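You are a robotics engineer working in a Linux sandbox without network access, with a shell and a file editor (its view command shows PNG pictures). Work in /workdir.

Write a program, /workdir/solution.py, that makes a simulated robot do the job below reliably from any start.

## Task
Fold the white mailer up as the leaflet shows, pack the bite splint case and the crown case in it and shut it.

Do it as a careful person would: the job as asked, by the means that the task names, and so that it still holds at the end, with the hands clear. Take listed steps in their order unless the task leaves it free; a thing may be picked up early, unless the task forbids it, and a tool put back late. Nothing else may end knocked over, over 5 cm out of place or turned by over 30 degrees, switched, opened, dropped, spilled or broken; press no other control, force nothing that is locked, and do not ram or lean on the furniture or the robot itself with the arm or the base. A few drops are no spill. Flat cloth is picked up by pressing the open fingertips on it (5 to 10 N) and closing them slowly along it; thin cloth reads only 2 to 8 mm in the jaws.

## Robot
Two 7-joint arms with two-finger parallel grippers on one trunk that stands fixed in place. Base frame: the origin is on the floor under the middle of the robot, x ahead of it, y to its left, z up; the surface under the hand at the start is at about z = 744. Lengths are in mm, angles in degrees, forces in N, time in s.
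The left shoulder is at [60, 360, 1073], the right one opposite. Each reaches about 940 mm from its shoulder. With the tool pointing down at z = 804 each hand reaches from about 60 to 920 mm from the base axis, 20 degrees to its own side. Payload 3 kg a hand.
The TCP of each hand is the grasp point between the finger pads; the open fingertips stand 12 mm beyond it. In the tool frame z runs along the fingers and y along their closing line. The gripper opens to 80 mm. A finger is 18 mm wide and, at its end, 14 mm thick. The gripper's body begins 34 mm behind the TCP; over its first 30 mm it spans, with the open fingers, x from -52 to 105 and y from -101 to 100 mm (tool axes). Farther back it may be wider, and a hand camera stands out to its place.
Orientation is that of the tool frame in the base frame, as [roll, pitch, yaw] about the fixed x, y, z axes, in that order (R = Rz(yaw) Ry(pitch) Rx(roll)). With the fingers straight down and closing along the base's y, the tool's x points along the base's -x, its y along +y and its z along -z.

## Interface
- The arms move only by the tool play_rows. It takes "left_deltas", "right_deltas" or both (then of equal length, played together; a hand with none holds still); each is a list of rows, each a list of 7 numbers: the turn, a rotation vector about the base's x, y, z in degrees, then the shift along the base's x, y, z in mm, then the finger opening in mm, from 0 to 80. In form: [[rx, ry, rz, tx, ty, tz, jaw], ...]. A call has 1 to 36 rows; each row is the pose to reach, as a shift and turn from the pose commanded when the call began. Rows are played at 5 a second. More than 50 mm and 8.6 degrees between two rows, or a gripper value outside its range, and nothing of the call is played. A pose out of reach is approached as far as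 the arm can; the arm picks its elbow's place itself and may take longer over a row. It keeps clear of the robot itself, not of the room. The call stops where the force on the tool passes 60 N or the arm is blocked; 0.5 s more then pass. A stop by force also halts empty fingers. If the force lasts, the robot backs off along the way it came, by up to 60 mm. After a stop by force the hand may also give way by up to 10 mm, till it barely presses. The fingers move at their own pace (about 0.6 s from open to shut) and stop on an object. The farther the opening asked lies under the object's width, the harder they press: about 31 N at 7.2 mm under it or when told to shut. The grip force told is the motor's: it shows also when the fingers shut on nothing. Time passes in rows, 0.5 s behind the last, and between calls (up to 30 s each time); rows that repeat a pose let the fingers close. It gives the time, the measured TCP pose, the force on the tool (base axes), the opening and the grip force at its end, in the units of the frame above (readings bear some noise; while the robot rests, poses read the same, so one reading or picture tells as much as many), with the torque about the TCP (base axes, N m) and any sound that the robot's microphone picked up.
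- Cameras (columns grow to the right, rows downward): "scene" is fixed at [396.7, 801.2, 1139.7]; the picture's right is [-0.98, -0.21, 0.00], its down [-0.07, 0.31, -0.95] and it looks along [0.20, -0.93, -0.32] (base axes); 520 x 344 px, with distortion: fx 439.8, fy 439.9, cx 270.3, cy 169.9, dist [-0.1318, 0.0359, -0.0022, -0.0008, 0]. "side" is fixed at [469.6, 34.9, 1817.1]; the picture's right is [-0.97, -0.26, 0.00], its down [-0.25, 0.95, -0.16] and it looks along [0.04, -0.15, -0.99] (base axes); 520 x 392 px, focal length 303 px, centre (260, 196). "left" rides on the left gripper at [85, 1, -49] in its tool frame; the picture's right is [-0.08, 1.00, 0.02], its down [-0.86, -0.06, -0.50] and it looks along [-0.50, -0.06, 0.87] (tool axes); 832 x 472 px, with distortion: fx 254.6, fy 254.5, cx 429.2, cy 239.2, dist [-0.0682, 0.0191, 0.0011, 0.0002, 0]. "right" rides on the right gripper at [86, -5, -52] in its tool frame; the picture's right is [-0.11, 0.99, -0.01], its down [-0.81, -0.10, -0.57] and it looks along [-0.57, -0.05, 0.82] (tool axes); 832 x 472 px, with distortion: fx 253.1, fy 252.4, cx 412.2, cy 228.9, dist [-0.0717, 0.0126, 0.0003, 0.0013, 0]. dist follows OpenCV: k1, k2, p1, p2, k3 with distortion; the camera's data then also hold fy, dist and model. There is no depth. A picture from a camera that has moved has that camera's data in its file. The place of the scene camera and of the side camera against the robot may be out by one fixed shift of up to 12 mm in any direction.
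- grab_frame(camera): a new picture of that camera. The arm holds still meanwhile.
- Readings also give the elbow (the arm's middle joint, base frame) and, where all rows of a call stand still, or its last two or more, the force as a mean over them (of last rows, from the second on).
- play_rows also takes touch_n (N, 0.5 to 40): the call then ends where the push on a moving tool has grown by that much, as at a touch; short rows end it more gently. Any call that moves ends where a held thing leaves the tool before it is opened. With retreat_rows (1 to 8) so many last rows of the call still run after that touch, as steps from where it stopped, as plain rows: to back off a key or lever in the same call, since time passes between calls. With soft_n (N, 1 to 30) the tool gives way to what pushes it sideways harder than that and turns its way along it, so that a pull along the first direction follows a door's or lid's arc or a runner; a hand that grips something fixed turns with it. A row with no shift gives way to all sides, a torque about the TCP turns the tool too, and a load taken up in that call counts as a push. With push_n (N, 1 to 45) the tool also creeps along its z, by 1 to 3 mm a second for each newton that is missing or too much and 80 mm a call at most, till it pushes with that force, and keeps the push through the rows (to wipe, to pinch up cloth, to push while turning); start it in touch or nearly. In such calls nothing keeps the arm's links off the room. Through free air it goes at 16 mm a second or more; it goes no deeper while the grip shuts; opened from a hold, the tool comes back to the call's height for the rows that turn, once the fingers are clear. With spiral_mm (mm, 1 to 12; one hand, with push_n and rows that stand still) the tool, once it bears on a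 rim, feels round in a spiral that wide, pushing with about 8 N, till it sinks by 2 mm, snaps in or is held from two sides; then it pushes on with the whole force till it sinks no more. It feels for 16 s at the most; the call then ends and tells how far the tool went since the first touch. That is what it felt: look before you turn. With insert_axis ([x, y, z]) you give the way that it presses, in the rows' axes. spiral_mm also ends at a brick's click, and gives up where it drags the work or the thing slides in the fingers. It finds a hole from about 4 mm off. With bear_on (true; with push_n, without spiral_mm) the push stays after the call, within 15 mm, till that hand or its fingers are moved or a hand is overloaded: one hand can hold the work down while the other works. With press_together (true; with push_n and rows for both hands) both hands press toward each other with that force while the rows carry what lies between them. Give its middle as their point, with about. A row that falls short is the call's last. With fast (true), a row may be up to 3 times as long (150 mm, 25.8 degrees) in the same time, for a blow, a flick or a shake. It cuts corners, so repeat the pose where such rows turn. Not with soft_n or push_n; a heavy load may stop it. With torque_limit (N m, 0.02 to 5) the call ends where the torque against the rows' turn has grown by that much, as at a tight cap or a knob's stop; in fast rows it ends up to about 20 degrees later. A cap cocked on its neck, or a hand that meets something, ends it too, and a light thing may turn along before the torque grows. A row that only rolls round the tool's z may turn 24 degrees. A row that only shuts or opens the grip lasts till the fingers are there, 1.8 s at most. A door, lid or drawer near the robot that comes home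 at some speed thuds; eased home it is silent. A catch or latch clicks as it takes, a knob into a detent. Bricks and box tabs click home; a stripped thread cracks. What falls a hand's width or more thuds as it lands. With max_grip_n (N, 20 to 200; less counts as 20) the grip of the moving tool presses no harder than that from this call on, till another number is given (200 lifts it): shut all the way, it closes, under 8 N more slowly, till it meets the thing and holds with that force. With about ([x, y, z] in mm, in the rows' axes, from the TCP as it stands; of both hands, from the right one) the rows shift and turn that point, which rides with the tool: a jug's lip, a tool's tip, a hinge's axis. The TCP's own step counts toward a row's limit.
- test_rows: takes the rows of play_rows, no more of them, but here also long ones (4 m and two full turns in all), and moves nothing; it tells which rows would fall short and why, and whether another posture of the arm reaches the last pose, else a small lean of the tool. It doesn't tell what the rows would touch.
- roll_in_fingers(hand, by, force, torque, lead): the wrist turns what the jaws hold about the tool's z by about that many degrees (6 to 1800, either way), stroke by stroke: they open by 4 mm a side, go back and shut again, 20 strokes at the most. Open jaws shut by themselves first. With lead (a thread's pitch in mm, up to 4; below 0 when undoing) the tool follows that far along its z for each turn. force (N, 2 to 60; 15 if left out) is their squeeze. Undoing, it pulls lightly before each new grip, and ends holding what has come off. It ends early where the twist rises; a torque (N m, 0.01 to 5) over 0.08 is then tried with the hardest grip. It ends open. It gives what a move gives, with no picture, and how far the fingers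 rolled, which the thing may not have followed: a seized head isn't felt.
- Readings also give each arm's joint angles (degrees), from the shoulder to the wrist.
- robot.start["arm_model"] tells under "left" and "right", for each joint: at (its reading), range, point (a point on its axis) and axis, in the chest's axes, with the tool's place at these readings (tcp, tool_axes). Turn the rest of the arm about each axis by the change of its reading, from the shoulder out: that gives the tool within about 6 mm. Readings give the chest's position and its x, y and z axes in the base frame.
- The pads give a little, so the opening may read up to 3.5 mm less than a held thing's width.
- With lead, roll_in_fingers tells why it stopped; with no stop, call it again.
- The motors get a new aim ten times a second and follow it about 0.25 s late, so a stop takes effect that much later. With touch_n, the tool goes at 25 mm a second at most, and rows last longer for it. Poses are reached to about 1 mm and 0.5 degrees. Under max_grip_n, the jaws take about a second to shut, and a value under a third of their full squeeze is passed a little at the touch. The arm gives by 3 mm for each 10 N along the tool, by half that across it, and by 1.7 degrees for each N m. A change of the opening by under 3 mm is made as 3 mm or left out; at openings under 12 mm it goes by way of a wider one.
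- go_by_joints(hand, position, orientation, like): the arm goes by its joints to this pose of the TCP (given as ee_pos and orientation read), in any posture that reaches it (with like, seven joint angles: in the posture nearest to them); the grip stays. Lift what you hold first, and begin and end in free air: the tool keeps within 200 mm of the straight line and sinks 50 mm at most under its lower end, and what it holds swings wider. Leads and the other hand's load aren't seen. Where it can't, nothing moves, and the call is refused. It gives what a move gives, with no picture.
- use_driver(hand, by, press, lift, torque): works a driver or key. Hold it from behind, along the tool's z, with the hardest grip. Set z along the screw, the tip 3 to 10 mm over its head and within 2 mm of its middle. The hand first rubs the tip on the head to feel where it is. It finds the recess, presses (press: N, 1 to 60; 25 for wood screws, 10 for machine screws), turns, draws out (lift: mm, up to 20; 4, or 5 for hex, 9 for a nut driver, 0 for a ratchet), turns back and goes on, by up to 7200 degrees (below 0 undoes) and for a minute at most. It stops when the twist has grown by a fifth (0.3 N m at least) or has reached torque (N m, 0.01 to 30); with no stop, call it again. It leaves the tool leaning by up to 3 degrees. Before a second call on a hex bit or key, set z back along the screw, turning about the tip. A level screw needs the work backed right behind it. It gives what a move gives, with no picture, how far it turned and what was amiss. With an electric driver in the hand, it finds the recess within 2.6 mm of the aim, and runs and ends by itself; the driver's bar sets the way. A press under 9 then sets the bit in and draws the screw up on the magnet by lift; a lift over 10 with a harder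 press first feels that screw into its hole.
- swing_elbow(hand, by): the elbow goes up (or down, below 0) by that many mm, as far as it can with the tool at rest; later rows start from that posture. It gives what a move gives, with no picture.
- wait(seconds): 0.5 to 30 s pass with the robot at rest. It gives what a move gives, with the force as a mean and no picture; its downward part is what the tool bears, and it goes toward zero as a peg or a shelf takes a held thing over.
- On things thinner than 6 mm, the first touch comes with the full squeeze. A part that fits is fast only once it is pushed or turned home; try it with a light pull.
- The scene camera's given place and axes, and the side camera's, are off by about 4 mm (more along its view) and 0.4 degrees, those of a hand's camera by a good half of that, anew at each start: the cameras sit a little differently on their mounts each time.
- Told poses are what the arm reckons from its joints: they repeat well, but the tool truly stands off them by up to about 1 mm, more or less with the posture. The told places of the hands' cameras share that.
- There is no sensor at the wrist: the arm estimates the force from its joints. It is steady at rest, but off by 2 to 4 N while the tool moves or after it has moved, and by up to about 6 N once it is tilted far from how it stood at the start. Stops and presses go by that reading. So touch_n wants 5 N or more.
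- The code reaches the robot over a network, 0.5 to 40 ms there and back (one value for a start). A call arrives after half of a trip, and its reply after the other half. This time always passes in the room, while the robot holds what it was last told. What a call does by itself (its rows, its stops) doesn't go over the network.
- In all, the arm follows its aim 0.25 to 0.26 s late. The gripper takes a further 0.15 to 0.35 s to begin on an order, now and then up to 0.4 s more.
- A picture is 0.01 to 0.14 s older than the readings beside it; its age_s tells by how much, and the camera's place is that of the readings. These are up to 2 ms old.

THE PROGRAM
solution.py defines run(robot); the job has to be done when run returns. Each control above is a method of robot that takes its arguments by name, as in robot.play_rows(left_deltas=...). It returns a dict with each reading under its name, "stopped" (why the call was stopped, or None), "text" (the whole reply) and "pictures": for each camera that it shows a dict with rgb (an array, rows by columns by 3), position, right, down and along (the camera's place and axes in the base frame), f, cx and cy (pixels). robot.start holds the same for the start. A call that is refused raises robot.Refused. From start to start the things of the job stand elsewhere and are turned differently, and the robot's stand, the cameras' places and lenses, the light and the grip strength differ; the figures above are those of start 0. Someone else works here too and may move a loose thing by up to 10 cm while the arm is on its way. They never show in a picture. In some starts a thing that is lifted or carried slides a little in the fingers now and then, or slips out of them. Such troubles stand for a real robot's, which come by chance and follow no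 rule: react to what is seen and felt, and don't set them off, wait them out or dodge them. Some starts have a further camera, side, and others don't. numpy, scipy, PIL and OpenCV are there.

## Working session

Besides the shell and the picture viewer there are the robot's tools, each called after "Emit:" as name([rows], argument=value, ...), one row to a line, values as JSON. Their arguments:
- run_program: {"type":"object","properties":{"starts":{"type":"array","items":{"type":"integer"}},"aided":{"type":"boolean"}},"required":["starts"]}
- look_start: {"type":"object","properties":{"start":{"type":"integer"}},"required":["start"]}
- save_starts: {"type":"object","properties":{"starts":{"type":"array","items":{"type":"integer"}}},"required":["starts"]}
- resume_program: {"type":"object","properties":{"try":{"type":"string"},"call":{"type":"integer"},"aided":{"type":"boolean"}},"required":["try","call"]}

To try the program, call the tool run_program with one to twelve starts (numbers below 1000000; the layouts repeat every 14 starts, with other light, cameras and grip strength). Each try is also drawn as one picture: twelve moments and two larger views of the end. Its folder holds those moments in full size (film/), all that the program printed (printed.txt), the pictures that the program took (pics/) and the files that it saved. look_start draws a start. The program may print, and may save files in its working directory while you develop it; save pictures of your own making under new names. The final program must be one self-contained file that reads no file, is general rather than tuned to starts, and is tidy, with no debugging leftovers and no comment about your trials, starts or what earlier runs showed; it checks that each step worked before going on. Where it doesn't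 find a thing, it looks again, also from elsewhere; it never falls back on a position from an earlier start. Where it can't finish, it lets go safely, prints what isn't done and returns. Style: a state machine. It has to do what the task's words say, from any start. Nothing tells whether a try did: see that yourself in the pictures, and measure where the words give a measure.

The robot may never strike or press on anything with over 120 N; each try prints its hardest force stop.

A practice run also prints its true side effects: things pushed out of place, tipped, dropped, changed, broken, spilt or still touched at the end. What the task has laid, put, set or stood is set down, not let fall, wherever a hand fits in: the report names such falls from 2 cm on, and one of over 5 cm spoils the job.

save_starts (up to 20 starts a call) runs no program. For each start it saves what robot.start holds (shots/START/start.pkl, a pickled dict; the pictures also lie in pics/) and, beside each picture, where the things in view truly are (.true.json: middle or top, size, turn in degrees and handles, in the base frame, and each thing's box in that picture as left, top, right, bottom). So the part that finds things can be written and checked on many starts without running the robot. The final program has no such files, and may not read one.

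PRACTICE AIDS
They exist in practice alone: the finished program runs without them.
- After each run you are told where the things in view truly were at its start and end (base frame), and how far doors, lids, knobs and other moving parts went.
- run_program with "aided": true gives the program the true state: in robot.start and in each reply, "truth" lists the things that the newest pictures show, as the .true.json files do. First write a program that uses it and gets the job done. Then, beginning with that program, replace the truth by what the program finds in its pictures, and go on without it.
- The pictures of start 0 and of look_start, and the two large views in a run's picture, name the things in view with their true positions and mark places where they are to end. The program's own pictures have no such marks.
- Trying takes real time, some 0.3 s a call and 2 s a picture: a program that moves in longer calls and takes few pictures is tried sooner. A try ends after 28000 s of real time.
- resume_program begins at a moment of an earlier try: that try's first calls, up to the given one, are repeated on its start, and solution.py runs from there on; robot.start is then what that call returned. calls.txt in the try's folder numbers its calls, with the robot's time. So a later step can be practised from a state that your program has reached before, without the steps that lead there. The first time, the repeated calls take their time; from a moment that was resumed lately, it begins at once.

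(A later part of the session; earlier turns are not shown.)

```bash
cd /workdir && wc p/*.py && cat p/f_job.py
```

```text
   65   289  2123 p/a_head.py
   82   472  3860 p/b_model.py
  258  1606 13805 p/c_vision.py
  117   739  5588 p/d_plan.py
  162   858  7762 p/e_arms.py
  736  4136 37008 p/f_job.py
   89   463  6583 p/z_dev.py
 1509  8563 76729 total
# ---------------------------------------------------------------- the job

SETTING_TIME = 8  # a crease held this long keeps about 60 % of its bend
SPRUNG = 53  # so a wall that was stood up springs back to this angle
LIFT = (0, 1, 2, 3, 4, 6, 8, 10, 12, 15, 18, 21, 25, 30, 35, 40, 45, 50)  # angles of a lift by the edge
WING_ROOM = 61  # cases that end here leave a gap for the lid's wings
LID = ("lid", "wing", "tuck flap")
EARS = [(hand, end) for end in ("front", "back") for hand in HANDS]
SIDE_FLAP = ("outer wall", "wall top", "inner wall")
FLAP_SHAPES = {"flat": (0, 0, 0), "sprung": (52, 40, 72), "rolled": (90, 90, 90)}
LID_SHAPES = {"shut": (90, 90), "ajar": (78, 100), "sprung": (55, 55), "open": (20, 60)}
UPRIGHT = dict.fromkeys(["front wall", "back wall"] + [f"{hand} {end} ear" for hand, end in EARS], 90)


def on_tuck_flap(lid, bend, along, outside=0.0):
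    """y and z of a point on the tuck flap, with the lid raised by lid degrees and the flap bent by bend."""
    (c, s), (flap_c, flap_s) = cos_sin(lid), cos_sin(lid - bend)
    return 57.5 - 109.8 * c - along * flap_c + outside * flap_s, 64.3 + 109.8 * s + along * flap_s + outside * flap_c


class Job:
    """Each state does one step, checks it and returns the next state.

    A state that meets trouble is entered again once the hands are clear; it looks first, and
    goes on from what it sees.
    """

    MOST_TROUBLES, MOST_VISITS = 5, 15

    def __init__(self, robot):
        self.arms = Arms(robot)
        self.corrections = {hand: np.zeros(7) for hand in HANDS}
        self.mailer = self.table = self.lead = None
        self.cases, self.colour_levels, self.visits = {}, {}, Counter()

    def run(self):
        way_back = {self.arrange: self.survey, self.calibrate: self.survey,
                    self.roll_first_side: self.raise_back_wall, self.shut: self.inspect}
        state, troubles = self.survey, Counter()
        while state:
            step = state.__name__.replace("_", " ")
            if troubles[state] == self.MOST_TROUBLES or self.visits[state] == self.MOST_VISITS:
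                print(f"Not done: the step '{step}' and all that follows it. The mailer is not packed and shut.")
                return
            self.visits[state] += 1
            try:
                state = state()
            except Trouble as trouble:
                print(f"{step}: {trouble}")
                self.withdraw()
                troubles[state] += 1
                state = way_back.get(state, state)
        print("Done: the mailer is folded, holds both cases and is shut.")

    # ------------------------------------------------------------ looking

    def view(self, hand):
        picture = self.arms.call("grab_frame", camera=hand)["pictures"][hand]
        return View(picture, hand, self.arms.pose(hand), self.corrections, self.colour_levels)

    def overviews(self, spread=230):
        """Pictures of the whole table from high up."""
        views = []
        for x in (580, 400):
            frame = Mailer([x, 0, TABLE_ABOUT], WORK_YAW)
            self.arms.move_together({hand: [poser(frame, hand)(spread, 0, 360), STAY, STAY] for hand in HANDS})
            views += [self.view(hand) for hand in HANDS]
        return views

    def go_home(self, hands=HANDS):
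        """Hands clear of the mailer, with their cameras on it."""
        self.arms.move_together({hand: [poser(self.mailer, hand)(140, -90, 260, spin=60), STAY, STAY] for hand in hands})
        for hand in hands:
            self.arms.raise_elbow(hand)

    def look(self, hands=HANDS, doubtful=()):
        """Find the mailer anew; the panels whose names end in a doubtful word don't count."""
        self.go_home(hands)
        views = [self.view(hand) for hand in hands]
        panels = [name for name in PANELS if not name.endswith(doubtful)]
        for span, swing, band in ((16, 4, 4), (130, 40, 8)):
            shifts = np.arange(-span, span + 1, band)
            guess = search(self.mailer, views, panels, grid(shifts, shifts, 0), range(-swing, swing + 1, band // 2), band)
            mailer, agreeing = max((refine(pose, views, panels) for pose in (self.mailer, guess)), key=lambda fit: fit[1])
            if agreeing > 270 * len(hands):
                self.mailer = mailer
                return views
        raise Trouble("the mailer is not where it was")

    def measure(self, views, panel, low, high):
        self.mailer = self.mailer.bent(panel, crease_angle(self.mailer, views, panel, range(low, high + 1, 2)))
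        return self.mailer.angles[panel]

    def likeliest(self, views, panels, shapes):
        """Which of the shapes the pictures show; each gives the bends of these panels."""
        origin, yaw, angles = self.mailer.origin, self.mailer.yaw, self.mailer.angles
        mailers = {shape: Mailer(origin, yaw, angles | dict(zip(panels, bends))) for shape, bends in shapes.items()}
        best = min(mailers, key=lambda shape: sum(view.misfit(mailers[shape], self.table) for view in views))
        self.mailer = mailers[best]
        return best

    def search_cases(self, names, views):
        """Find the cases in these pictures, or else in new ones from other places."""
        for spread in (230, 400, 150, None):
            found = {name: find_case(name, views, self.table) for name in names}
            self.cases.update({name: case for name, case in found.items() if case})
            names = [name for name in names if not found[name]]
            if not names:
                return
            views = self.overviews(spread) if spread else []
        raise Trouble(f"the {names[0]} is not to be seen")

    def withdraw(self, hands=HANDS):
        """Set down what is carried, let go of the rest and lift the hands clear."""
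        arms = self.arms
        for hand in hands:
            try:
                if arms.carrying == hand and arms.width(hand) > 15:
                    arms.carrying = None
                    arms.shift(hand, (self.table.height - arms.tip(hand)[2]) * Z, step=4, touch_n=6)
                arms.carrying = None if arms.carrying == hand else arms.carrying
                if arms.tip(hand)[2] < TABLE_ABOUT + 240:
                    arms.ease_off(hand, 0)
                    if arms.width(hand) > 1:
                        arms.jaws(hand, arms.width(hand) + 12)
                    arms.shift(hand, -90 * arms.told[hand].axes[:, 2], step=8)
                    arms.shift(hand, (TABLE_ABOUT + 260 - arms.tip(hand)[2]) * Z, step=20)
            except Trouble as trouble:
                print(f"while lifting the {hand} hand clear: {trouble}")

    # ------------------------------------------------------------ handling the cases

    def grip_on(self, case, hand):
        """The pose that takes a case by its long sides; far away the wrist leans toward the shoulder."""
        outward = bearing(case.place - SHOULDERS[hand])
        askew = wrap(case.yaw - outward, 90 if case.length < 1.2 * case.width else 180)
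        ahead, across = cos_sin(askew)
        needed = max(0, stretch(hand, case.place) - REACH) / 2.9
        lean = np.clip(needed * across, -8, 8)
        tilt = min(21, (needed - lean * across) / max(ahead, 0.3))
        height = 9 + 0.4 * abs(lean)
        return poser(Mailer(case.place, outward + askew - 90), "right")(0, 0, height, 80, lean=-lean, tilt=-tilt)

    def pick(self, name, hand):
        """Take the case and lift it just clear of the other things. Gives the pose it was taken in."""
        arms = self.arms
        heights = [170, 95, 35]
        for _ in range(9):
            expected, height = self.cases[name], heights.pop(0)
            grip = self.grip_on(expected, hand)
            arms.move(hand, grip._replace(place=grip.place + height * Z), STAY, STAY, step=min(40, height / 3))
            case = self.cases[name] = find_case(name, [self.view(hand)], self.table) or expected
            if case is expected or np.linalg.norm(case.place - expected.place) > 15:
                heights = [130, 35]
            if not heights:
                break
        else:
            raise Trouble(f"the {name} is no longer where it was")
        grip = self.grip_on(case, hand)
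        arms.move(hand, grip._replace(place=grip.place + 22 * Z), step=8)
        if arms.move(hand, grip, step=4, touch_n=8) and arms.pose(hand)[0][2] > grip.place[2] + 5:
            raise Trouble(f"the fingers came down on the {name}")
        arms.jaws(hand, 0, max_grip_n=200)
        if abs(arms.width(hand) - case.width) > 12:
            raise Trouble(f"the jaws missed the {name}")
        arms.carrying = hand
        arms.shift(hand, 28 * Z, step=10)
        return grip

    def release(self, hand, gap):
        if self.arms.width(hand) < 30:
            raise Trouble("the case has slipped out of the fingers")
        self.arms.carrying = None
        self.arms.jaws(hand, self.arms.width(hand) + gap)

    def park(self, name, place):
        arms, hand = self.arms, nearer_hand(self.cases[name].place)
        arms.shift(OTHER[hand], 200 * SIDE[hand] * Y)
        grip = self.pick(name, hand)
        target = grip.place + place - self.cases[name].place
        arms.move(hand, Waypoint(target + 28 * Z), step=20)
        arms.move(hand, Waypoint(target), step=3, touch_n=6)
        self.release(hand, 16)
        arms.shift(hand, 170 * Z)

    # ------------------------------------------------------------ moving the flat blank

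    def drag(self, poses):
        """Move the blank along the poses between two fingertips, as far as the arms get in one stroke."""
        arms = self.arms
        notch, count = best_stroke(poses)
        if count < 2:
            raise Trouble("the mailer is out of the hands' reach")
        twist = WORK_YAW - (poses[0].yaw + poses[count - 1].yaw) / 2
        spins = {hand: 90 * round((twist + 45 * SIDE[hand]) / 90) for hand in HANDS}

        def in_notch(hand, pose, gap, z):
            fingertip = np.abs(turn(Z, spins[hand]) @ [14, 9, 0])
            x, y, _ = SIDE[hand] * (notch + np.sign(notch) * (fingertip + gap))
            z += np.interp(self.table.margin(pose.to_base([x, y, 0])), [25, 45], [0.8, 0])  # clear of the table's edge
            return poser(pose, "right")(x, y, z + self.table.height - pose.origin[2], 0, spin=spins[hand])

        def both(stations, **options):
            return arms.move_together({hand: [in_notch(hand, *s) for s in stations] for hand in HANDS}, **options)

        start, end = poses[0], poses[count - 1]
        both([(start, 18, 160)] * 3)
        seen, agreeing = refine(start, [self.view(hand) for hand in HANDS], PANELS)
        if agreeing < 200 or np.linalg.norm(seen.origin - start.origin) > 10:
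            raise Trouble("the mailer is no longer where it was")
        both([(start, 18, 26)], step=20)
        feeler = not both([(start, 18, 9)], step=4, touch_n=8) and both([(start, 18, -10)], step=1.5, touch_n=6)
        if not feeler:
            raise Trouble("the fingertips did not find the table")
        self.table.height = arms.tip(feeler)[2]
        both([(start, 18, 0.9), (start, 0.5, 0.9)], step=5)
        both([(pose, 0.5, 0.9) for pose in poses[:count]])
        both([(end, 6, 0.9), (end, 8, 30)], step=5)
        both([(end, 8, 200)])

    # ------------------------------------------------------------ states

    def survey(self):
        """Find the blank, the table and the cases."""
        views = self.overviews(230 if self.table else 230 + 80 * (self.visits[self.survey] - 1))
        self.mailer = find_blank(views)
        table, self.table = self.table, self.table or Table(views, self.mailer)
        self.mailer.origin[2] = self.table.height
        self.search_cases(CASES, views)
        if not table:
            self.table.note_obstacles(self.cases.values())
        return self.arrange

    def arrange(self):
        """Make one move toward a layout in which the blank faces the robot with room all round."""
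        plan = plan_layout(self.mailer, self.cases, self.table)
        if plan.parking:
            self.park(*next(iter(plan.parking.items())))
        elif not arrived(plan.poses):
            self.drag(plan.poses)
        else:
            return self.calibrate
        return self.survey

    def calibrate(self):
        """Feel the table's height, and find how the cameras sit by seeing the blank from three sides."""
        arms, heights, views = self.arms, [], []
        self.go_home()
        for hand in HANDS:
            at = poser(self.mailer, hand)
            arms.move(hand, at(130, 0, 60, 0, spin=60))
            arms.move(hand, at(130, 0, 14), step=12)
            if not arms.move(hand, at(130, 0, -10), step=1.5, touch_n=6):
                raise Trouble("the fingertips did not find the table")
            heights.append(arms.tip(hand)[2] - CARD)
            arms.ease_off(hand)
            self.go_home([hand])
        self.table.height = self.mailer.origin[2] = np.mean(heights)
        for x, y, z, spin in ((140, -90, 260, 60), (130, 110, 220, 150), (150, -40, 200, -25)):
            arms.move_together({hand: [poser(self.mailer, hand)(x, y, z, spin=spin), STAY, STAY] for hand in HANDS})
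            views += [self.view(hand) for hand in HANDS]
        self.mailer, agreeing = refine(self.mailer, views, PANELS, lenses=True)
        if agreeing < 2500:
            raise Trouble("the mailer is no longer where it was")
        self.lead = nearer_hand(self.mailer.origin)
        return self.crease_ears

    def crease_ears(self):
        """Give all four ears a lasting bend, so that they turn in with their walls."""
        for _ in range(3):
            views = self.look(doubtful=("ear",))
            slack = [(hand, end) for hand, end in EARS if self.measure(views, f"{hand} {end} ear", 0, 110) < 75]
            if not slack:
                return self.raise_front_wall
            for k, (hand, end) in enumerate(slack):
                if k:
                    self.look(doubtful=("ear",))
                self.crease_ear(hand, end)
        raise Trouble("an ear does not stay up")

    def crease_ear(self, hand, end):
        arms, helper, y = self.arms, OTHER[hand], 84 if end == "back" else -84
        at, helper_at = poser(self.mailer, hand), poser(self.mailer, helper)

        def underside(angle, along):
            c, s = cos_sin(angle)
            return 85 + along * c + 1.5 * s, y, 1.5 + along * s - 1.5 * c

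        def on_wall(z, x=45):
            return helper_at(x, 1.05 * y, z, 24, spin=90, lean=18, point=(9, 0, 12))

        def at_edge(angle, along, lean=0, up=0.0):
            return at(*np.add(underside(angle, along), up * Z), 0, lean=lean, point=(0, 14, 12))

        def behind(angle, along, up_finger=0, lean=20):
< truncated lines 305-446 >
...lf.withdraw([hand])

    def lift_side_flap(self, hand):
        """Bend the flap's end up by the friction of a finger pressed to its edge, so that a finger fits under it."""
        arms, at = self.arms, poser(self.mailer, hand)

        def at_edge(angle, along, up=0.0):
            c, s = cos_sin(angle)
            top_c, top_s = cos_sin(np.interp(angle, [0, 15, 50], [0, 7, 12]))
            return at(151.3 + 6.9 * top_c + along * c + 1.5 * s, -4, 1.5 + 6.9 * top_s + along * s - 1.5 * c + up, 0,
                      lean=0.2 * angle, point=(0, 14, 12))

        arms.move(hand, at_edge(0, 80, up=130), at_edge(0, 72, up=70))
        arms.move(hand, at_edge(0, 72, up=15), step=12)
        arms.move(hand, at_edge(0, 70, up=-0.8), at_edge(0, 55.5, up=-0.8), step=3)
        arms.move(hand, *[at_edge(angle, 55.5) for angle in LIFT])
        arms.wait(5)
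        arms.move(hand, at_edge(50, 68), at_edge(30, 72), step=5)

    def roll_over(self, hand, shape):
        """The inner finger raises the flap and tucks its end down inside; the outer one keeps the wall up."""
        arms, at = self.arms, poser(self.mailer, hand)

        def finger_back(x, z, lean, jaw=0):
            return at(x, -4, z, jaw, lean=lean, point=(0, 14 + jaw / 2, 12))

        def raising(angle, jaw=0):
            c, s = cos_sin(angle)
            return finger_back(88.3 + 92 * c, 1.5 + 92 * s, np.interp(angle, [32, 60], [30, 25]), jaw)

        def astride(x, z, lean, outer_x):
            jaw = (outer_x - x) / cos_sin(lean)[0]
            return at(x, -4, z, jaw, lean=lean, point=(0, jaw / 2, 12))

        def tucking(angle, along, lean, outer_x=90.5):
            c, s = cos_sin(angle)
            return astride(82 + along * c + 1.5 * s, 67 + along * s - 1.5 * c, lean, outer_x)

        if shape == "flat":
            arms.move(hand, finger_back(225, 14, 20), step=5)
            arms.move(hand, finger_back(211, 15, 20), finger_back(203, 28, 25), finger_back(191, 38, 30),
                      finger_back(180, 42, 30), raising(32), raising(45), raising(60, 30),
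                      *[raising(angle, 60) for angle in range(70, 111, 10)], astride(52, 80, 25, 110), step=4, swing=3)
        else:
            arms.move(hand, astride(88, 140, 32, 150))
            arms.move(hand, astride(88, 80, 32, 150), astride(50, 79, 30, 112), step=4)
        for stage in ([astride(36, 82, 25, 100), tucking(172, 50, 25, 92)],
                      [tucking(185, 49, 24), tucking(200, 47, 22), tucking(215, 45, 18)],
                      [tucking(230, 43, 12), tucking(240, 42, 8), tucking(250, 41, 4)],
                      [tucking(258, 40.5, 0), tucking(265, 40, 0)]):
            arms.move(hand, *stage, step=3, swing=2, max_grip_n=200)
            if np.linalg.norm(arms.force(hand)) > 35:
                raise Trouble(f"the {hand} inner wall is caught on something")

    def press_tabs_home(self, hand):
        """The palm presses on the wall's top. A squeeze brings the tabs over their slots; on its release they snap in."""
        arms, at, clicks = self.arms, poser(self.mailer, hand), self.arms.clicks
        for _ in range(2):
            arms.move(hand, at(86, -4, 26, 0), *[STAY] * 20, step=9)
            arms.jaws(hand, 15)
            arms.jaws(hand, 11.2)
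            stages = [(11.2, 10), (11.2, 30), (11.2, 36)]
            for light, firm in ((16, 30), (12, 34), (20, 38), (14, 42)):
                stages += [(None, light), (0, light), (0, firm), (15, firm)]
            for jaw, force in stages:
                if arms.clicks == clicks:
                    arms.move(hand, Waypoint(jaw=jaw), *[STAY] * 11, push_n=force)
            arms.ease_off(hand, 0)
            if arms.clicks > clicks:
                break
        arms.jaws(hand, 50)
        if arms.clicks > clicks:
            arms.push(hand, 35, rows=15)
        arms.ease_off(hand)
        arms.move(hand, at(90, -4, 90, 70), at(130, -4, 125), step=6)

    def locate(self, name):
        """The hand on the case's side of the mailer, and the case's x and y as that hand's waypoints have them."""
        x, y, _ = self.mailer.from_base(self.cases[name].place)
        return "right" if x > 0 else "left", abs(x), y

    def packed(self, name):
        _, x, y = self.locate(name)
        return x < 75 and abs(y) < 50

    def outer_edge(self, name):
        """How far from the box's middle the case ends."""
        case = self.cases[name]
        return self.locate(name)[1] + np.abs(cos_sin(case.yaw - self.mailer.yaw)) @ [case.length, case.width] / 2

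    def look_inside(self, names):
        self.stand_aside(OTHER[self.lead])
        self.arms.move(self.lead, poser(self.mailer, self.lead)(0, -10, 130, 80), STAY, STAY)
        views = [self.view(self.lead)]
        self.cases.update({name: find_case(name, views, self.table, CARD) or self.cases[name] for name in names})
        self.stand_aside(self.lead)

    def slide(self, hand, over_case, outward):
        """Slide a case sideways under the closed fingertips."""
        arms = self.arms
        arms.move(hand, over_case._replace(place=over_case.place + 90 * Z), over_case)
        if arms.shift(hand, -60 * Z, step=3, touch_n=6):
            arms.shift(hand, -3 * Z)
            arms.shift(hand, self.mailer.axes @ X * SIDE[hand] * outward, step=3)
        arms.shift(hand, 120 * Z, step=15)
        self.stand_aside(hand)

    def slide_inside(self, name):
        """Slide a packed case to where it leaves room for its neighbour and for the lid's wing."""
        (hand, x, y), outward = self.locate(name), WING_ROOM - self.outer_edge(name)
        self.hold_rim(OTHER[hand])
        self.slide(hand, poser(self.mailer, hand)(max(x - 4, 34), min(y, 10), 70, 0, lean=-6), outward + 2 * np.sign(outward))
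        self.arms.ease_off(OTHER[hand])
        self.arms.shift(OTHER[hand], 60 * Z)

    def pack(self):
        """Make one move toward having the cases side by side in the box, with room for the lid's wings."""
        self.search_cases(CASES, self.look())
        inside = [name for name in CASES if self.packed(name)]
        waiting = [name for name in CASES if name not in inside]
        if inside and self.visits[self.pack] < 10:
            self.look_inside(inside)
            name = max(inside, key=self.outer_edge)
            if self.outer_edge(name) > WING_ROOM + 7 or waiting and self.outer_edge(name) < WING_ROOM - 5:
                self.slide_inside(name)
                return self.pack
        if not waiting:
            return self.crease_wings
        hand, x, y = self.locate(waiting[0])
        if x < 215 and abs(y) < 180:  # too near the box for the open hand
            self.slide(hand, poser(self.mailer, hand)(x, y, 70, 0, spin=90, lean=25), 250 - x)
        else:
            self.put_in(waiting[0], *inside)
        return self.pack

    def put_in(self, name, neighbour=None):
        arms, (hand, x, y) = self.arms, self.locate(name)
        at = poser(self.mailer, hand)
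        side = -1 if neighbour and self.locate(neighbour)[0] == hand else 1
        self.stand_aside(OTHER[hand])
        arms.move(hand, at(270, 0, 250, spin=45))
        self.pick(name, hand)
        slot = side * (50 - arms.width(hand) / 2)
        arms.move(hand, Waypoint(np.append(at(max(x, 265), y, 0).place[:2], arms.told[hand].place[2])),
                  at(265, -4, 36), at(200, -4, 36), at(150, -4, 88), at(slot, -4, 86), at(slot, -4, 47))
        arms.move(hand, at(slot, -4, 26 if neighbour else 21), step=5, touch_n=7)  # a finger stays above the neighbour
        if self.mailer.from_base(arms.tip(hand))[2] > 31:
            raise Trouble(f"the {name} does not go down into the box")
        self.release(hand, 4)
        arms.move(hand, at(slot, -4, 90), step=8)
        arms.move(hand, at(150, -20, 150))

    def hold_side_wall(self, hand):
        arms, at = self.arms, poser(self.mailer, hand)
        arms.move(hand, at(130, -70, 110, 30, tilt=-15), at(85, -51, 85, tilt=-15))
        arms.move(hand, at(85, -36, 36, tilt=-15), step=10)
        arms.jaws(hand, 0, max_grip_n=200)
        if not 5 < arms.width(hand) < 14:
            raise Trouble(f"the jaws missed the {hand} wall")
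        arms.bear_on(hand, 15)

    def let_side_wall_go(self, hand):
        arms = self.arms
        arms.ease_off(hand, 0)
        arms.jaws(hand, 24)
        arms.shift(hand, -55 * arms.told[hand].axes[:, 2], step=12)
        arms.move(hand, poser(self.mailer, hand)(180, -80, 130))

    def crease_wings(self):
        """Crease the first wing that is still flat."""
        views = self.look(doubtful=("wing",))
        flat = [hand for hand in HANDS if self.measure(views, f"{hand} wing", 0, 96) < 45]
        if not flat:
            self.mailer.angles.update({f"{hand} wing": 93 for hand in HANDS})
            return self.crease_tuck_flap
        self.stand_aside(flat[0])
        self.hold_side_wall(OTHER[flat[0]])
        self.crease_wing(flat[0])
        self.let_side_wall_go(OTHER[flat[0]])
        return self.crease_wings

    def crease_wing(self, hand):
        """From the side, push the wing forward with the back of a finger, then squeeze it toward the lid."""
        arms, at = self.arms, poser(self.mailer, hand)

        def behind(angle, along, jaw, face, away=0):
            c, s = cos_sin(angle)
            return at(77 + along * c + 1.5 * s + away, 59 - along * s + 1.5 * c, 122 + away / 3, jaw,
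                      spin=90, lean=72, point=(9, jaw / 2 + face, 12))

        arms.move(hand, behind(-30, 45, 0, 14, away=90))
        arms.move(hand, behind(-30, 45, 0, 14), step=15)
        arms.move(hand, *[behind(angle, 40, 0, 14) for angle in (0, 15, 30, 45)],
                  behind(55, 42, 20, 14), behind(65, 44, 40, 14), behind(75, 45, 60, 14), behind(88, 46, 60, 14),
                  behind(95, 32, 60, 0), behind(110, 31, 48, 0), behind(125, 31, 32, 0),
                  behind(140, 30, 21, 0), behind(157, 30, 14.7, 0), step=3, max_grip_n=200)
        arms.wait(SETTING_TIME)
        arms.move(hand, behind(125, 31, 45, 0), behind(95, 34, 60, 0), step=4)
        arms.move(hand, behind(95, 34, 60, 0, away=110), step=15)
        self.stand_aside(hand)
        self.mailer = self.mailer.bent(f"{hand} wing", 93)

    def stand_aside(self, hand):
        self.arms.move(hand, poser(self.mailer, hand)(270, -20, 220, spin=45))
        self.arms.raise_elbow(hand)

    def crease_tuck_flap(self):
        """Pinch the flap from the side and bend it forward."""
        arms, hand = self.arms, "left"
        self.look()
        at = poser(self.mailer, hand)

        def on_flap(bend, jaw, away=0):
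            return at(54 + away, *on_tuck_flap(92, bend, 34), jaw, spin=90, lean=75, tilt=2 - bend)

        self.stand_aside(hand)
        self.hold_side_wall(OTHER[hand])
        arms.move(hand, on_flap(0, 60, away=100))
        arms.move(hand, on_flap(0, 60), step=15)
        arms.jaws(hand, 0, max_grip_n=20)
        arms.move(hand, *[on_flap(bend, 0) for bend in range(5, 86, 5)], swing=3)
        arms.wait(6)
        if not 1 < arms.width(hand) < 8:
            raise Trouble("the jaws missed the tuck flap")
        arms.move(hand, *[on_flap(bend, 0) for bend in range(80, 49, -5)])
        arms.jaws(hand, 16)
        arms.move(hand, on_flap(50, 16, away=100), step=15)
        self.stand_aside(hand)
        self.let_side_wall_go(OTHER[hand])
        self.stand_aside(OTHER[hand])
        self.mailer = self.mailer.bent("tuck flap", 47)
        return self.shut

    def hold_rim(self, hand):
        """Hold the box down by the outer edge of a side wall, where the lid gets past the finger."""
        def on_rim(z, away=0):
            return poser(self.mailer, hand)(91 + away, -33, z, 80, spin=90, lean=16, point=(0, -47, 12))

        self.arms.move(hand, on_rim(110, away=30))
        self.arms.move(hand, on_rim(80), step=10)
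        self.arms.move(hand, on_rim(62), step=3)
        self.arms.bear_on(hand, 30)

    def shut(self):
        """A finger on the tuck flap and one on the lid bring it down and steer the flap in behind the front wall."""
        arms, hand, helper = self.arms, "left", "right"

        def on_flap(raised, bend, along=37, face=0, forward=0, down=0, jaw=None):
            y, z = on_tuck_flap(raised, bend, along, CARD / 2)
            jaw = jaw or np.interp(raised, [31, 40, 50], [54, 47, 44])
            return poser(self.mailer, hand)(48, y - forward, z - down, jaw, spin=90, lean=15, tilt=-11,
                                            point=(9, jaw / 2 + face, 12))

        def steer_in():
            for bend in (115, 123, 131):
                arms.move(hand, on_flap(46, bend - 10), on_flap(40, bend - 2), step=2)
                if not arms.move(hand, *[on_flap(raised, bend) for raised in (35, 31, 27, 23)], STAY, step=2, touch_n=15):
                    return
            raise Trouble("the tuck flap does not go in")

        self.look(doubtful=("tuck flap",))
        self.hold_rim(helper)
        self.look([hand], doubtful=("tuck flap",))
        arms.move(hand, poser(self.mailer, hand)(150, 0, 260, 44, spin=90, lean=15, tilt=-11))
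        lid, flap = 91 - self.mailer.angles.get("lid", -1), self.mailer.angles["tuck flap"]
        if lid > 55:
            arms.move(hand, on_flap(lid, flap, 50, 14, down=-40))
            arms.move(hand, on_flap(lid, flap, 50, 14), on_flap(lid - 1, 65, 50, 14), on_flap(lid - 4, 85, 50, 14),
                      on_flap(min(lid - 4, 75), 88), on_flap(65, 90), on_flap(55, 94), step=3)
            steer_in()
        elif flap < 80:  # the lid has sprung back from a miss: a push on the flap's edge bends it and lifts the lid
            arms.move(hand, on_flap(lid, flap, 55, forward=15, down=-50, jaw=80))
            arms.move(hand, on_flap(lid, flap, 55, forward=15, down=6, jaw=80), on_flap(42, 85, 55, down=6, jaw=80),
                      on_flap(46, 105, 55, down=4, jaw=80), step=3)
            steer_in()
        else:
            arms.move(hand, on_flap(23, 110, forward=19, down=-50, jaw=75))
        arms.move(hand, on_flap(23, 110, forward=19, down=1, jaw=75), STAY,
                  on_flap(23, 110, forward=24, down=14, jaw=79), step=3)
        arms.push(hand, 15, rows=8)
        arms.wait(SETTING_TIME + 2)
        for each in (hand, helper):
            arms.ease_off(each)
            arms.shift(each, 60 * Z)
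            self.go_home([each])
        self.mailer.angles.update({"lid": 90, "tuck flap": 90})
        return self.inspect

    def inspect(self):
        """See that the lid stays shut by itself."""
        self.arms.wait(SETTING_TIME)
        self.look(doubtful=LID)
        self.arms.move_together({hand: [poser(self.mailer, hand)(150, -50, 190, spin=90, lean=25), STAY, STAY]
                                 for hand in HANDS})
        shape = self.likeliest([self.view(hand) for hand in HANDS], ["lid", "tuck flap"], LID_SHAPES)
        return None if shape == "shut" else self.shut


def run(robot):
    Job(robot).run()
```

```bash
cd /workdir && sed -n 300,450p p/f_job.py
```

```text
                            helper: [on_wall(70), on_wall(15)]}, step=15)
        arms.move(helper, on_wall(CARD), step=4)
        arms.bear_on(helper, 30)
        if self.mailer.angles[f"{hand} {end} ear"] < 15:  # lift it by the friction of a finger pressed to its edge
            arms.move(hand, at_edge(0, 61, up=-0.7), at_edge(0, 46, up=-0.7), step=3)
            arms.move(hand, *[at_edge(angle, 46, lean=0.3 * angle) for angle in LIFT])
            arms.wait(5)
            arms.move(hand, at_edge(50, 58, lean=15), at_edge(35, 70, lean=10), step=5)
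        arms.move(hand, behind(30, 70), behind(20, 60, 10))
        arms.move(hand, *[behind(angle, 51, 7.25 + angle / 8) for angle in (22, 30, 40, 50, 60, 70)],
                  *[behind(angle, 35) for angle in (*range(75, 150, 10), 152, 158)], step=4)
        arms.wait(SETTING_TIME)
        arms.move(hand, behind(130, 40), behind(110, 45), behind(90, 55), behind(80, 90), behind(45, 120, lean=0))
        arms.move(helper, on_wall(70), on_wall(90, x=140))
        self.mailer = self.mailer.bent(f"{hand} {end} ear", 94)

    def look_at_wall(self, wall, hands=HANDS):
        """Find the mailer, and whether this wall still lies flat or how far it has sprung back."""
        views = self.look(hands, doubtful=("front wall", "front ear") if wall == "front wall" else (wall, "back ear", *LID))
        if self.measure(views, wall, 0, 66) < 15:
            self.mailer = self.mailer.bent(wall, 0)
        return self.mailer.angles[wall]

    def hold_side_flap(self, hand):
        arms, at = self.arms, poser(self.mailer, hand)
        arms.move(hand, at(175, 0, 130, 60, spin=90), at(175, 0, 60, spin=90))
        arms.move(hand, at(175, 0, 15, spin=90), step=12)
        arms.move(hand, at(175, 0, CARD, spin=90), step=4)
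        arms.bear_on(hand, 30)

    def crank(self, hand, wall, first_tilt, last_tilt):
        """Pinch an upright ear and use it as a crank to stand its wall up; ends holding it.

        The wrist can't turn all the way with the wall, so it takes a new grip on the way.
        """
        arms, way = self.arms, 1 if wall == "back wall" else -1

        def on_ear(angle, jaw=0, up=-1.0):
            c, s = cos_sin(angle)
            return poser(self.mailer, hand)(85, way * (56.5 + 41 * (c - s)), 1.5 + 41 * (c + s) + up, jaw,
                                            tilt=way * max(last_tilt, first_tilt + start - angle), point=(0, 0, 3))

        start = self.look_at_wall(wall)
        self.hold_side_flap(OTHER[hand])
        for _ in range(4):
            end = min(start + first_tilt - last_tilt, 75)
            arms.move(hand, on_ear(start, 30, up=95), on_ear(start, 30, up=45))
            arms.move(hand, on_ear(start, 30, up=0), step=10)
            arms.jaws(hand, 0, max_grip_n=20)
            arms.wait(0.5)
            if not 1 < arms.width(hand) < 6:
                raise Trouble(f"the jaws missed the {wall}'s ear")
            arms.move(hand, *[on_ear(angle) for angle in np.linspace(start, end, 16)])
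            if end > 60:
                arms.move(hand, *[on_ear(angle) for angle in np.linspace(end, 90.5, 10)], push_n=20)
                arms.wait(SETTING_TIME)
                arms.ease_off(OTHER[hand])
                arms.shift(OTHER[hand], 120 * Z)
                self.mailer = self.mailer.bent(wall, 90)
                return
            arms.wait(SETTING_TIME)
            self.let_ear_go(hand)
            start = self.look_at_wall(wall, [hand])
        raise Trouble(f"the {wall} does not come up")

    def let_ear_go(self, hand):
        self.arms.jaws(hand, 16)
        self.arms.shift(hand, 90 * Z, step=15)

    def raise_front_wall(self):
        self.crank(self.lead, "front wall", 28, -24)
        pull = np.clip(self.mailer.origin[0] - (WORK_X - PULL), 0, PULL)
        self.arms.shift(self.lead, self.mailer.axes @ [0, -pull, 1], step=8)
        self.mailer.origin = self.mailer.to_base(-pull * Y)
        self.let_ear_go(self.lead)
        if self.look_at_wall("front wall") < SPRUNG - 10:
            raise Trouble("the front wall has fallen back")
        return self.raise_back_wall

    def raise_back_wall(self):
        """Stand the back wall up; then the other gripper's body, laid across two ears, holds both walls upright."""
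        arms, hand, helper = self.arms, self.lead, OTHER[self.lead]
        self.mailer = self.mailer.bent("front wall", SPRUNG)
        self.crank(hand, "back wall", 38, -10)
        self.look([helper])
        at = poser(self.mailer, helper)
        arms.move(helper, at(140, -42, 140, 0, lean=-3), at(140, -42, 70, lean=-3))
        arms.move(helper, at(140, -42, 34, lean=-3), step=12)
        arms.move(helper, *[at(140, y, z, lean=-3) for y, z in ((-42, 23), (-30, 20), (-19, 15), (-10, 10), (-3, 5))], step=2)
        arms.bear_on(helper, 35)
        self.let_ear_go(hand)
        self.mailer.angles.update(UPRIGHT)
        return self.roll_first_side

    def roll_first_side(self):
        hand, helper = self.lead, OTHER[self.lead]
        self.roll_side(hand)
        self.arms.ease_off(helper)
        self.arms.shift(helper, self.mailer.axes @ [0, -10, 50])
        return self.roll_second_side

    def roll_second_side(self):
        arms, hand, helper = self.arms, OTHER[self.lead], self.lead
        self.look_at_side(hand, HANDS)
        at = poser(self.mailer, helper)
        arms.move(helper, at(100, -20, 110, 0, spin=45, lean=12))
        arms.move(helper, at(85, -15, 85, spin=45, lean=12), step=12)
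        arms.move(helper, at(85, -15, 68, spin=45, lean=12), step=3)
        arms.bear_on(helper, 25)
        self.roll_side(hand)
        arms.ease_off(helper)
        arms.shift(helper, self.mailer.axes @ [0, -10, 50])
        return self.pack

    def look_at_side(self, hand, hands):
        """Find the mailer, and whether this side's flap is flat, has sprung half open or is rolled up."""
        panels = tuple(f"{hand} {panel}" for panel in SIDE_FLAP)
        views = self.look(hands, doubtful=panels)
        return self.likeliest(views, panels, FLAP_SHAPES), views

    def roll_side(self, hand):
        """While the other hand holds the mailer down, roll a side flap over the ears until its tabs click."""
        for attempts_left in range(4, -1, -1):
            shape, views = self.look_at_side(hand, [hand])
            if shape == "rolled":
                return
            if min(crease_angle(self.mailer, views, wall, range(30, 93, 4)) for wall in ("front wall", "back wall")) < 65:
                raise Trouble("the front and back walls are not upright")
            if not attempts_left:
                raise Trouble(f"the tabs of the {hand} wall do not stay home")
            try:
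                if shape == "flat":
                    self.lift_side_flap(hand)
                self.roll_over(hand, shape)
                self.press_tabs_home(hand)
            except Trouble as trouble:
                print(f"rolling the {hand} wall: {trouble}")
                self.withdraw([hand])

    def lift_side_flap(self, hand):
        """Bend the flap's end up by the friction of a finger pressed to its edge, so that a finger fits under it."""
        arms, at = self.arms, poser(self.mailer, hand)

        def at_edge(angle, along, up=0.0):
            c, s = cos_sin(angle)
            top_c, top_s = cos_sin(np.interp(angle, [0, 15, 50], [0, 7, 12]))
            return at(151.3 + 6.9 * top_c + along * c + 1.5 * s, -4, 1.5 + 6.9 * top_s + along * s - 1.5 * c + up, 0,
                      lean=0.2 * angle, point=(0, 14, 12))

        arms.move(hand, at_edge(0, 80, up=130), at_edge(0, 72, up=70))
        arms.move(hand, at_edge(0, 72, up=15), step=12)
```

```bash
cd /workdir && cat p/e_arms.py && cat p/a_head.py && cat mk && cat lg && cat ts
```

```text
# ---------------------------------------------------------------- moving

Waypoint = namedtuple("Waypoint", "place axes jaw", defaults=(None, None, None))  # None: as it is
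STAY = Waypoint()
TIP = (0, 0, 12)  # between the fingertips, in the tool's frame
FINGERS_DOWN = np.array([[0, -1, 0], [-1, 0, 0], [0, 0, -1]])  # in the mailer's frame, camera at the front
ELBOW_UP = [10, -1.5, 2, 139, 0, 42.5, -33]


def poser(frame, hand):
    """A maker of waypoints in the mailer's frame. They are written for the right hand and mirrored for the left.

    The tool's point goes to x, y, z. The hand spins about the vertical, then its wrist leans
    outward and tilts toward the lid.
    """
    s = SIDE[hand]

    def at(x, y, z, jaw=None, spin=0, lean=0, tilt=0, point=TIP):
        axes = frame.axes @ turn(X, -tilt) @ turn(Y, s * lean) @ turn(Z, s * spin) @ FINGERS_DOWN
        return Waypoint(frame.to_base([s * x, y, z]) - axes @ np.multiply(point, [1, s, 1]), axes, jaw)

    return at


class Arms:
    """Plays waypoints as rows and keeps track of what the arms were last told."""

    def __init__(self, robot):
        self.robot, self.reading, self.clicks = robot, robot.start, 0
        self.carrying, self.bearing = None, {}
        self.told = {hand: Waypoint(*self.pose(hand), np.clip(self.width(hand), 0, 80)) for hand in HANDS}

    def call(self, control, **arguments):
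        try:
            reply = getattr(self.robot, control)(**arguments)
        except self.robot.Refused as refusal:
            raise Trouble(f"the robot refused: {refusal}") from refusal
        if "left_ee_pos" in reply:
            self.reading = reply
        self.clicks += str(reply.get("heard")).count("click")
        return reply

    def pose(self, hand):
        return (np.array(self.reading[f"{hand}_ee_pos"], float),
                Rotation.from_euler("xyz", self.reading[f"{hand}_orientation"], degrees=True).as_matrix())

    def tip(self, hand):
        place, axes = self.pose(hand)
        return place + axes @ TIP

    def width(self, hand):
        return self.reading[f"{hand}_width"]

    def force(self, hand):
        return np.array(self.reading[f"{hand}_contact_force"], float)

    def take_over(self, hand, loaded=False):
        """Go on from the measured pose; a loaded arm was told to be farther in than it is."""
        place, axes = self.pose(hand)
        if loaded:
            place -= axes @ (self.force(hand) @ axes * [0.17, 0.17, 0.33])
        self.told[hand] = Waypoint(place, axes, self.told[hand].jaw)

    def rows(self, hand, waypoints, step, swing):
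        """Split the way into rows. In long steps the jaws go at once, in short ones along with the hand."""
        rows, last = [], self.told[hand]
        for waypoint in waypoints:
            goal = Waypoint(*(old if new is None else new for old, new in zip(last, waypoint)))
            twist = Rotation.from_matrix(goal.axes @ last.axes.T).as_rotvec(degrees=True)
            count = int(np.ceil(max(1, np.linalg.norm(goal.place - last.place) / step, np.linalg.norm(twist) / swing)))
            rows += [Waypoint(last.place + (goal.place - last.place) * part, turn(twist, part) @ last.axes,
                              goal.jaw if step > 8 else last.jaw + (goal.jaw - last.jaw) * part)
                     for part in np.arange(1, count + 1) / count]
            last = goal
        return rows

    def delta(self, hand, row):
        twist = Rotation.from_matrix(row.axes @ self.told[hand].axes.T).as_rotvec(degrees=True)
        return [float(value) for value in (*twist, *(row.place - self.told[hand].place), np.clip(row.jaw, 0, 80))]

    def move_together(self, ways, step=40, swing=8, patience=2, **options):
        """Move the hands along their waypoints. Where a touch that was asked for ends it, gives the hand that felt it."""
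        rows = {hand: self.rows(hand, waypoints, step, swing) for hand, waypoints in ways.items()}
        count, done = max(map(len, rows.values())), 0
        rows = {hand: way + way[-1:] * (count - len(way)) for hand, way in rows.items()}
        self.bearing = {hand: newtons for hand, newtons in self.bearing.items() if hand not in ways}
        while done < count:
            deltas = {f"{hand}_deltas": [self.delta(hand, row) for row in way[done:done + 36]]
                      for hand, way in rows.items()}
            reply = self.call("play_rows", **deltas, **options)
            reason = reply["stopped"]
            if reason:
                self.recover(rows, reason)
                if "as was asked" in reason:
                    return "left" if "left hand" in reason else "right"
                if self.carrying and "held thing left" in reason:
                    self.carrying = None
                    raise Trouble("the case has slipped out of the fingers")
                if not patience:
                    raise Trouble(reason)
                # A jolt, or card sliding out of a pinch, stops the arm too: go on with the remaining rows.
                done = min(done + int(reason.split("row ")[1].split()[0]) - 1, count - 1)
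                rest = {hand: way[done:] for hand, way in rows.items()}
                return self.move_together(rest, patience=patience - 1, **options)
            done = min(done + 36, count)
            self.told.update({hand: way[done - 1] for hand, way in rows.items()})
            for hand, way in rows.items():
                if "push_n" in options:
                    self.take_over(hand, loaded=True)
                elif f"{hand} hand out of reach" in reply["text"]:
                    self.take_over(hand)
                    if np.linalg.norm(self.told[hand].place - way[done - 1].place) > 6:
                        raise Trouble(f"the {hand} arm does not get there")
        return None

    def recover(self, hands, reason):
        """After a stop the arms stay where they are, and an overload has ended a lasting push."""
        for hand in hands:
            self.take_over(hand)
        if "passed its limit" in reason:
            for hand, newtons in self.bearing.items():
                self.take_over(hand)
                self.bear_on(hand, newtons)

    def move(self, hand, *waypoints, **options):
        return self.move_together({hand: waypoints}, **options)

    def shift(self, hand, by, **options):
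        return self.move(hand, Waypoint(self.told[hand].place + by), **options)

    def jaws(self, hand, opening, **options):
        self.move(hand, Waypoint(jaw=opening), **options)

    def push(self, hand, newtons, rows=5, **options):
        self.move(hand, *[STAY] * rows, push_n=newtons, **options)

    def bear_on(self, hand, newtons):
        """Push, and go on pushing while the other hand works."""
        self.push(hand, newtons, bear_on=True)
        self.bearing = {hand: newtons}

    def ease_off(self, hand, clear=8):
        """End a push by drawing back slowly."""
        place, axes = self.pose(hand)
        self.take_over(hand, loaded=True)
        self.move(hand, Waypoint(place - clear * axes[:, 2]), step=3)
        self.take_over(hand)

    def wait(self, seconds):
        self.call("wait", seconds=seconds)

    def raise_elbow(self, hand):
        """Undo the twist that the arm gathers over time; it would lead the elbow down or toward the other arm."""
        place, axes, _ = self.told[hand]
        if np.abs(np.subtract(self.reading[f"{hand}_joint angles"], ELBOW_UP)[[0, 2]]).max() > 25:
            with suppress(Trouble):
                self.call("go_by_joints", hand=hand, position=place.tolist(), like=ELBOW_UP,
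                          orientation=Rotation.from_matrix(axes).as_euler("xyz", degrees=True).tolist())
            self.wait(0.5)
        self.take_over(hand)


"""Fold the white mailer, pack the bite splint case and the crown case in it, and shut it.

A state machine (class Job) works through the leaflet's steps with both hands. The hand
cameras find the mailer and the cases anew before each step and check the step afterwards.
Card springs back, so a flap that has to stay up by itself is bent well past its place and
held there until the crease has set.

Units are mm, degrees, N and s. The mailer's frame has its origin on the table under the
middle of the floor panel, y toward the lid and z up.
"""
from collections import Counter, namedtuple
from contextlib import suppress
from itertools import product

import cv2
import numpy as np
from scipy import ndimage
from scipy.optimize import least_squares
from scipy.spatial import ConvexHull
from scipy.spatial.transform import Rotation

HANDS = ("left", "right")
OTHER = {"left": "right", "right": "left"}
SIDE = {"left": -1, "right": 1}  # sign of the mailer's x on that hand's side
CASES = ("bite splint case", "crown case")
X, Y, Z = np.eye(3)


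class Trouble(Exception):
    """A step did not go as planned."""


# ---------------------------------------------------------------- geometry

def cos_sin(degrees):
    return np.cos(np.radians(degrees)), np.sin(np.radians(degrees))


def wrap(degrees, period=360):
    return (degrees + period / 2) % period - period / 2


def bearing(vector):
    return np.degrees(np.arctan2(vector[1], vector[0]))


def unit(vectors):
    return vectors / np.maximum(np.linalg.norm(vectors, axis=-1, keepdims=True), 1e-9)


def turn(axis, degrees):
    return Rotation.from_rotvec(np.multiply(axis, degrees), degrees=True).as_matrix()


def grid(xs, ys, z):
    """Points of a level grid, as an array of len(xs) by len(ys) by 3."""
    return np.stack(np.meshgrid(xs, ys, [float(z)], indexing="ij"), axis=-1)[:, :, 0]


def outside_by(points, outline):
    """How far each point lies outside the convex hull of outline, seen from above."""
    sides = ConvexHull(np.asarray(outline)[:, :2]).equations
    return (np.asarray(points)[..., :2] @ sides[:, :2].T + sides[:, 2]).max(axis=-1)


#!/usr/bin/env python3
"""mk [final] [stop=STATE] [resume=RUN:CALL]"""
import sys,glob,pickle,py_compile,os
os.chdir('/workdir'); a=dict(x.split('=') for x in sys.argv[1:] if '=' in x)
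s=''.join(open(f).read() for f in sorted(glob.glob('p/[a-y]_*.py')))
if 'final' not in sys.argv:
    R=None
    if 'resume' in a:
        r,n=a['resume'].split(':'); R=pickle.load(open(glob.glob(f'runs/{r}*/s{int(n):03d}.pkl')[0],'rb'))
        if 'state' in a: R['state']=a['state']
    s+=open('p/z_dev.py').read()+f"\nSTOP={a.get('stop')!r}\nRESUME={R!r}\n"+(open(a['add']).read() if 'add' in a else '')
open('solution.py','w').write(s); py_compile.compile('solution.py',doraise=True)
#!/bin/bash
# lg N : logs of the last N runs, short
for d in $(ls -dtr /workdir/runs/* | tail -${1:-1}); do echo "#### $(basename $d)"; python3 - $d <<'P'
import sys,re
out=''
AB={'survey':'sv','calibrate':'cal','crease_ears':'ears','raise_front_wall':'FW','raise_back_wall':'BW','roll_first_side':'R1','roll_second_side':'R2','crease_wings':'wing','crease_tuck_flap':'tuck'}
for l in open(sys.argv[1]+'/log.txt').read().split('\n'):
    l=re.sub(r' [LR][FB]e=9[2-9]| [LR][ti]=88','',l); l=re.sub(r'; the commanded.*| \(the readings.*|approached as far as the arm can: |the force on the tool passed its |stopped in ','',l)
    m=re.match(r'  look \d+ moved (\S+),(\S+) (\S+) L (\d+) (?:@(\S+),(\S+),\S+ y(\S+))?(.*)',l)
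    if m and max(abs(float(m[1])),abs(float(m[2])))<8 and (not m[5] or max(abs(float(m[5])),abs(float(m[6])))<(4.6 if " cc" in out[-8:] else 2.6) and abs(float(m[7]))<1.5) and 'TILT' not in l: out+=f' .{int(m[4])//100}'+''.join('/'+x for x in m[8].split() if x[0] in 'Btl'); continue
    m=re.match(r'  case \w+ +err (\S+),(\S+) ',l)
    if m and abs(float(m[1]))+abs(float(m[2]))<11: continue
    m=re.match(r'  measure .*(ear|wing) (\S+) (\S+)',l)
    if m and float(m[2])>(78 if m[1]=='ear' else 60) and (m[3]=='None' or float(m[3])>85): continue
    if l.startswith(("Done","  plan","  shape lid shut")): continue
    if l.startswith('== arrange') or l.startswith('  plan') and '{}' in l: continue
    if 'heard: click, click' in l: out+=' cc'+l.split()[1]; continue
    if 'held thing left' in l and 'NOTE' in l: out+=' HL'+l.split()[1]; continue
    if l.startswith('=='): a=l.split(); out+=f' [{AB.get(a[1],a[1])} {a[3]}]'
    elif l: out+='\n'+l[:190]
print(out)
P
done
#!/bin/bash
# short trace: no elbows, no go_home
/workdir/tr "$@" | grep -v "go_home" | sed -E 's/ e[0-9-]+,[0-9]+ j[0-9-]+,[0-9-]+//g; s/^ +//; s/; the commanded.*//; s/ \(the readings.*//' | cut -c1-160
```

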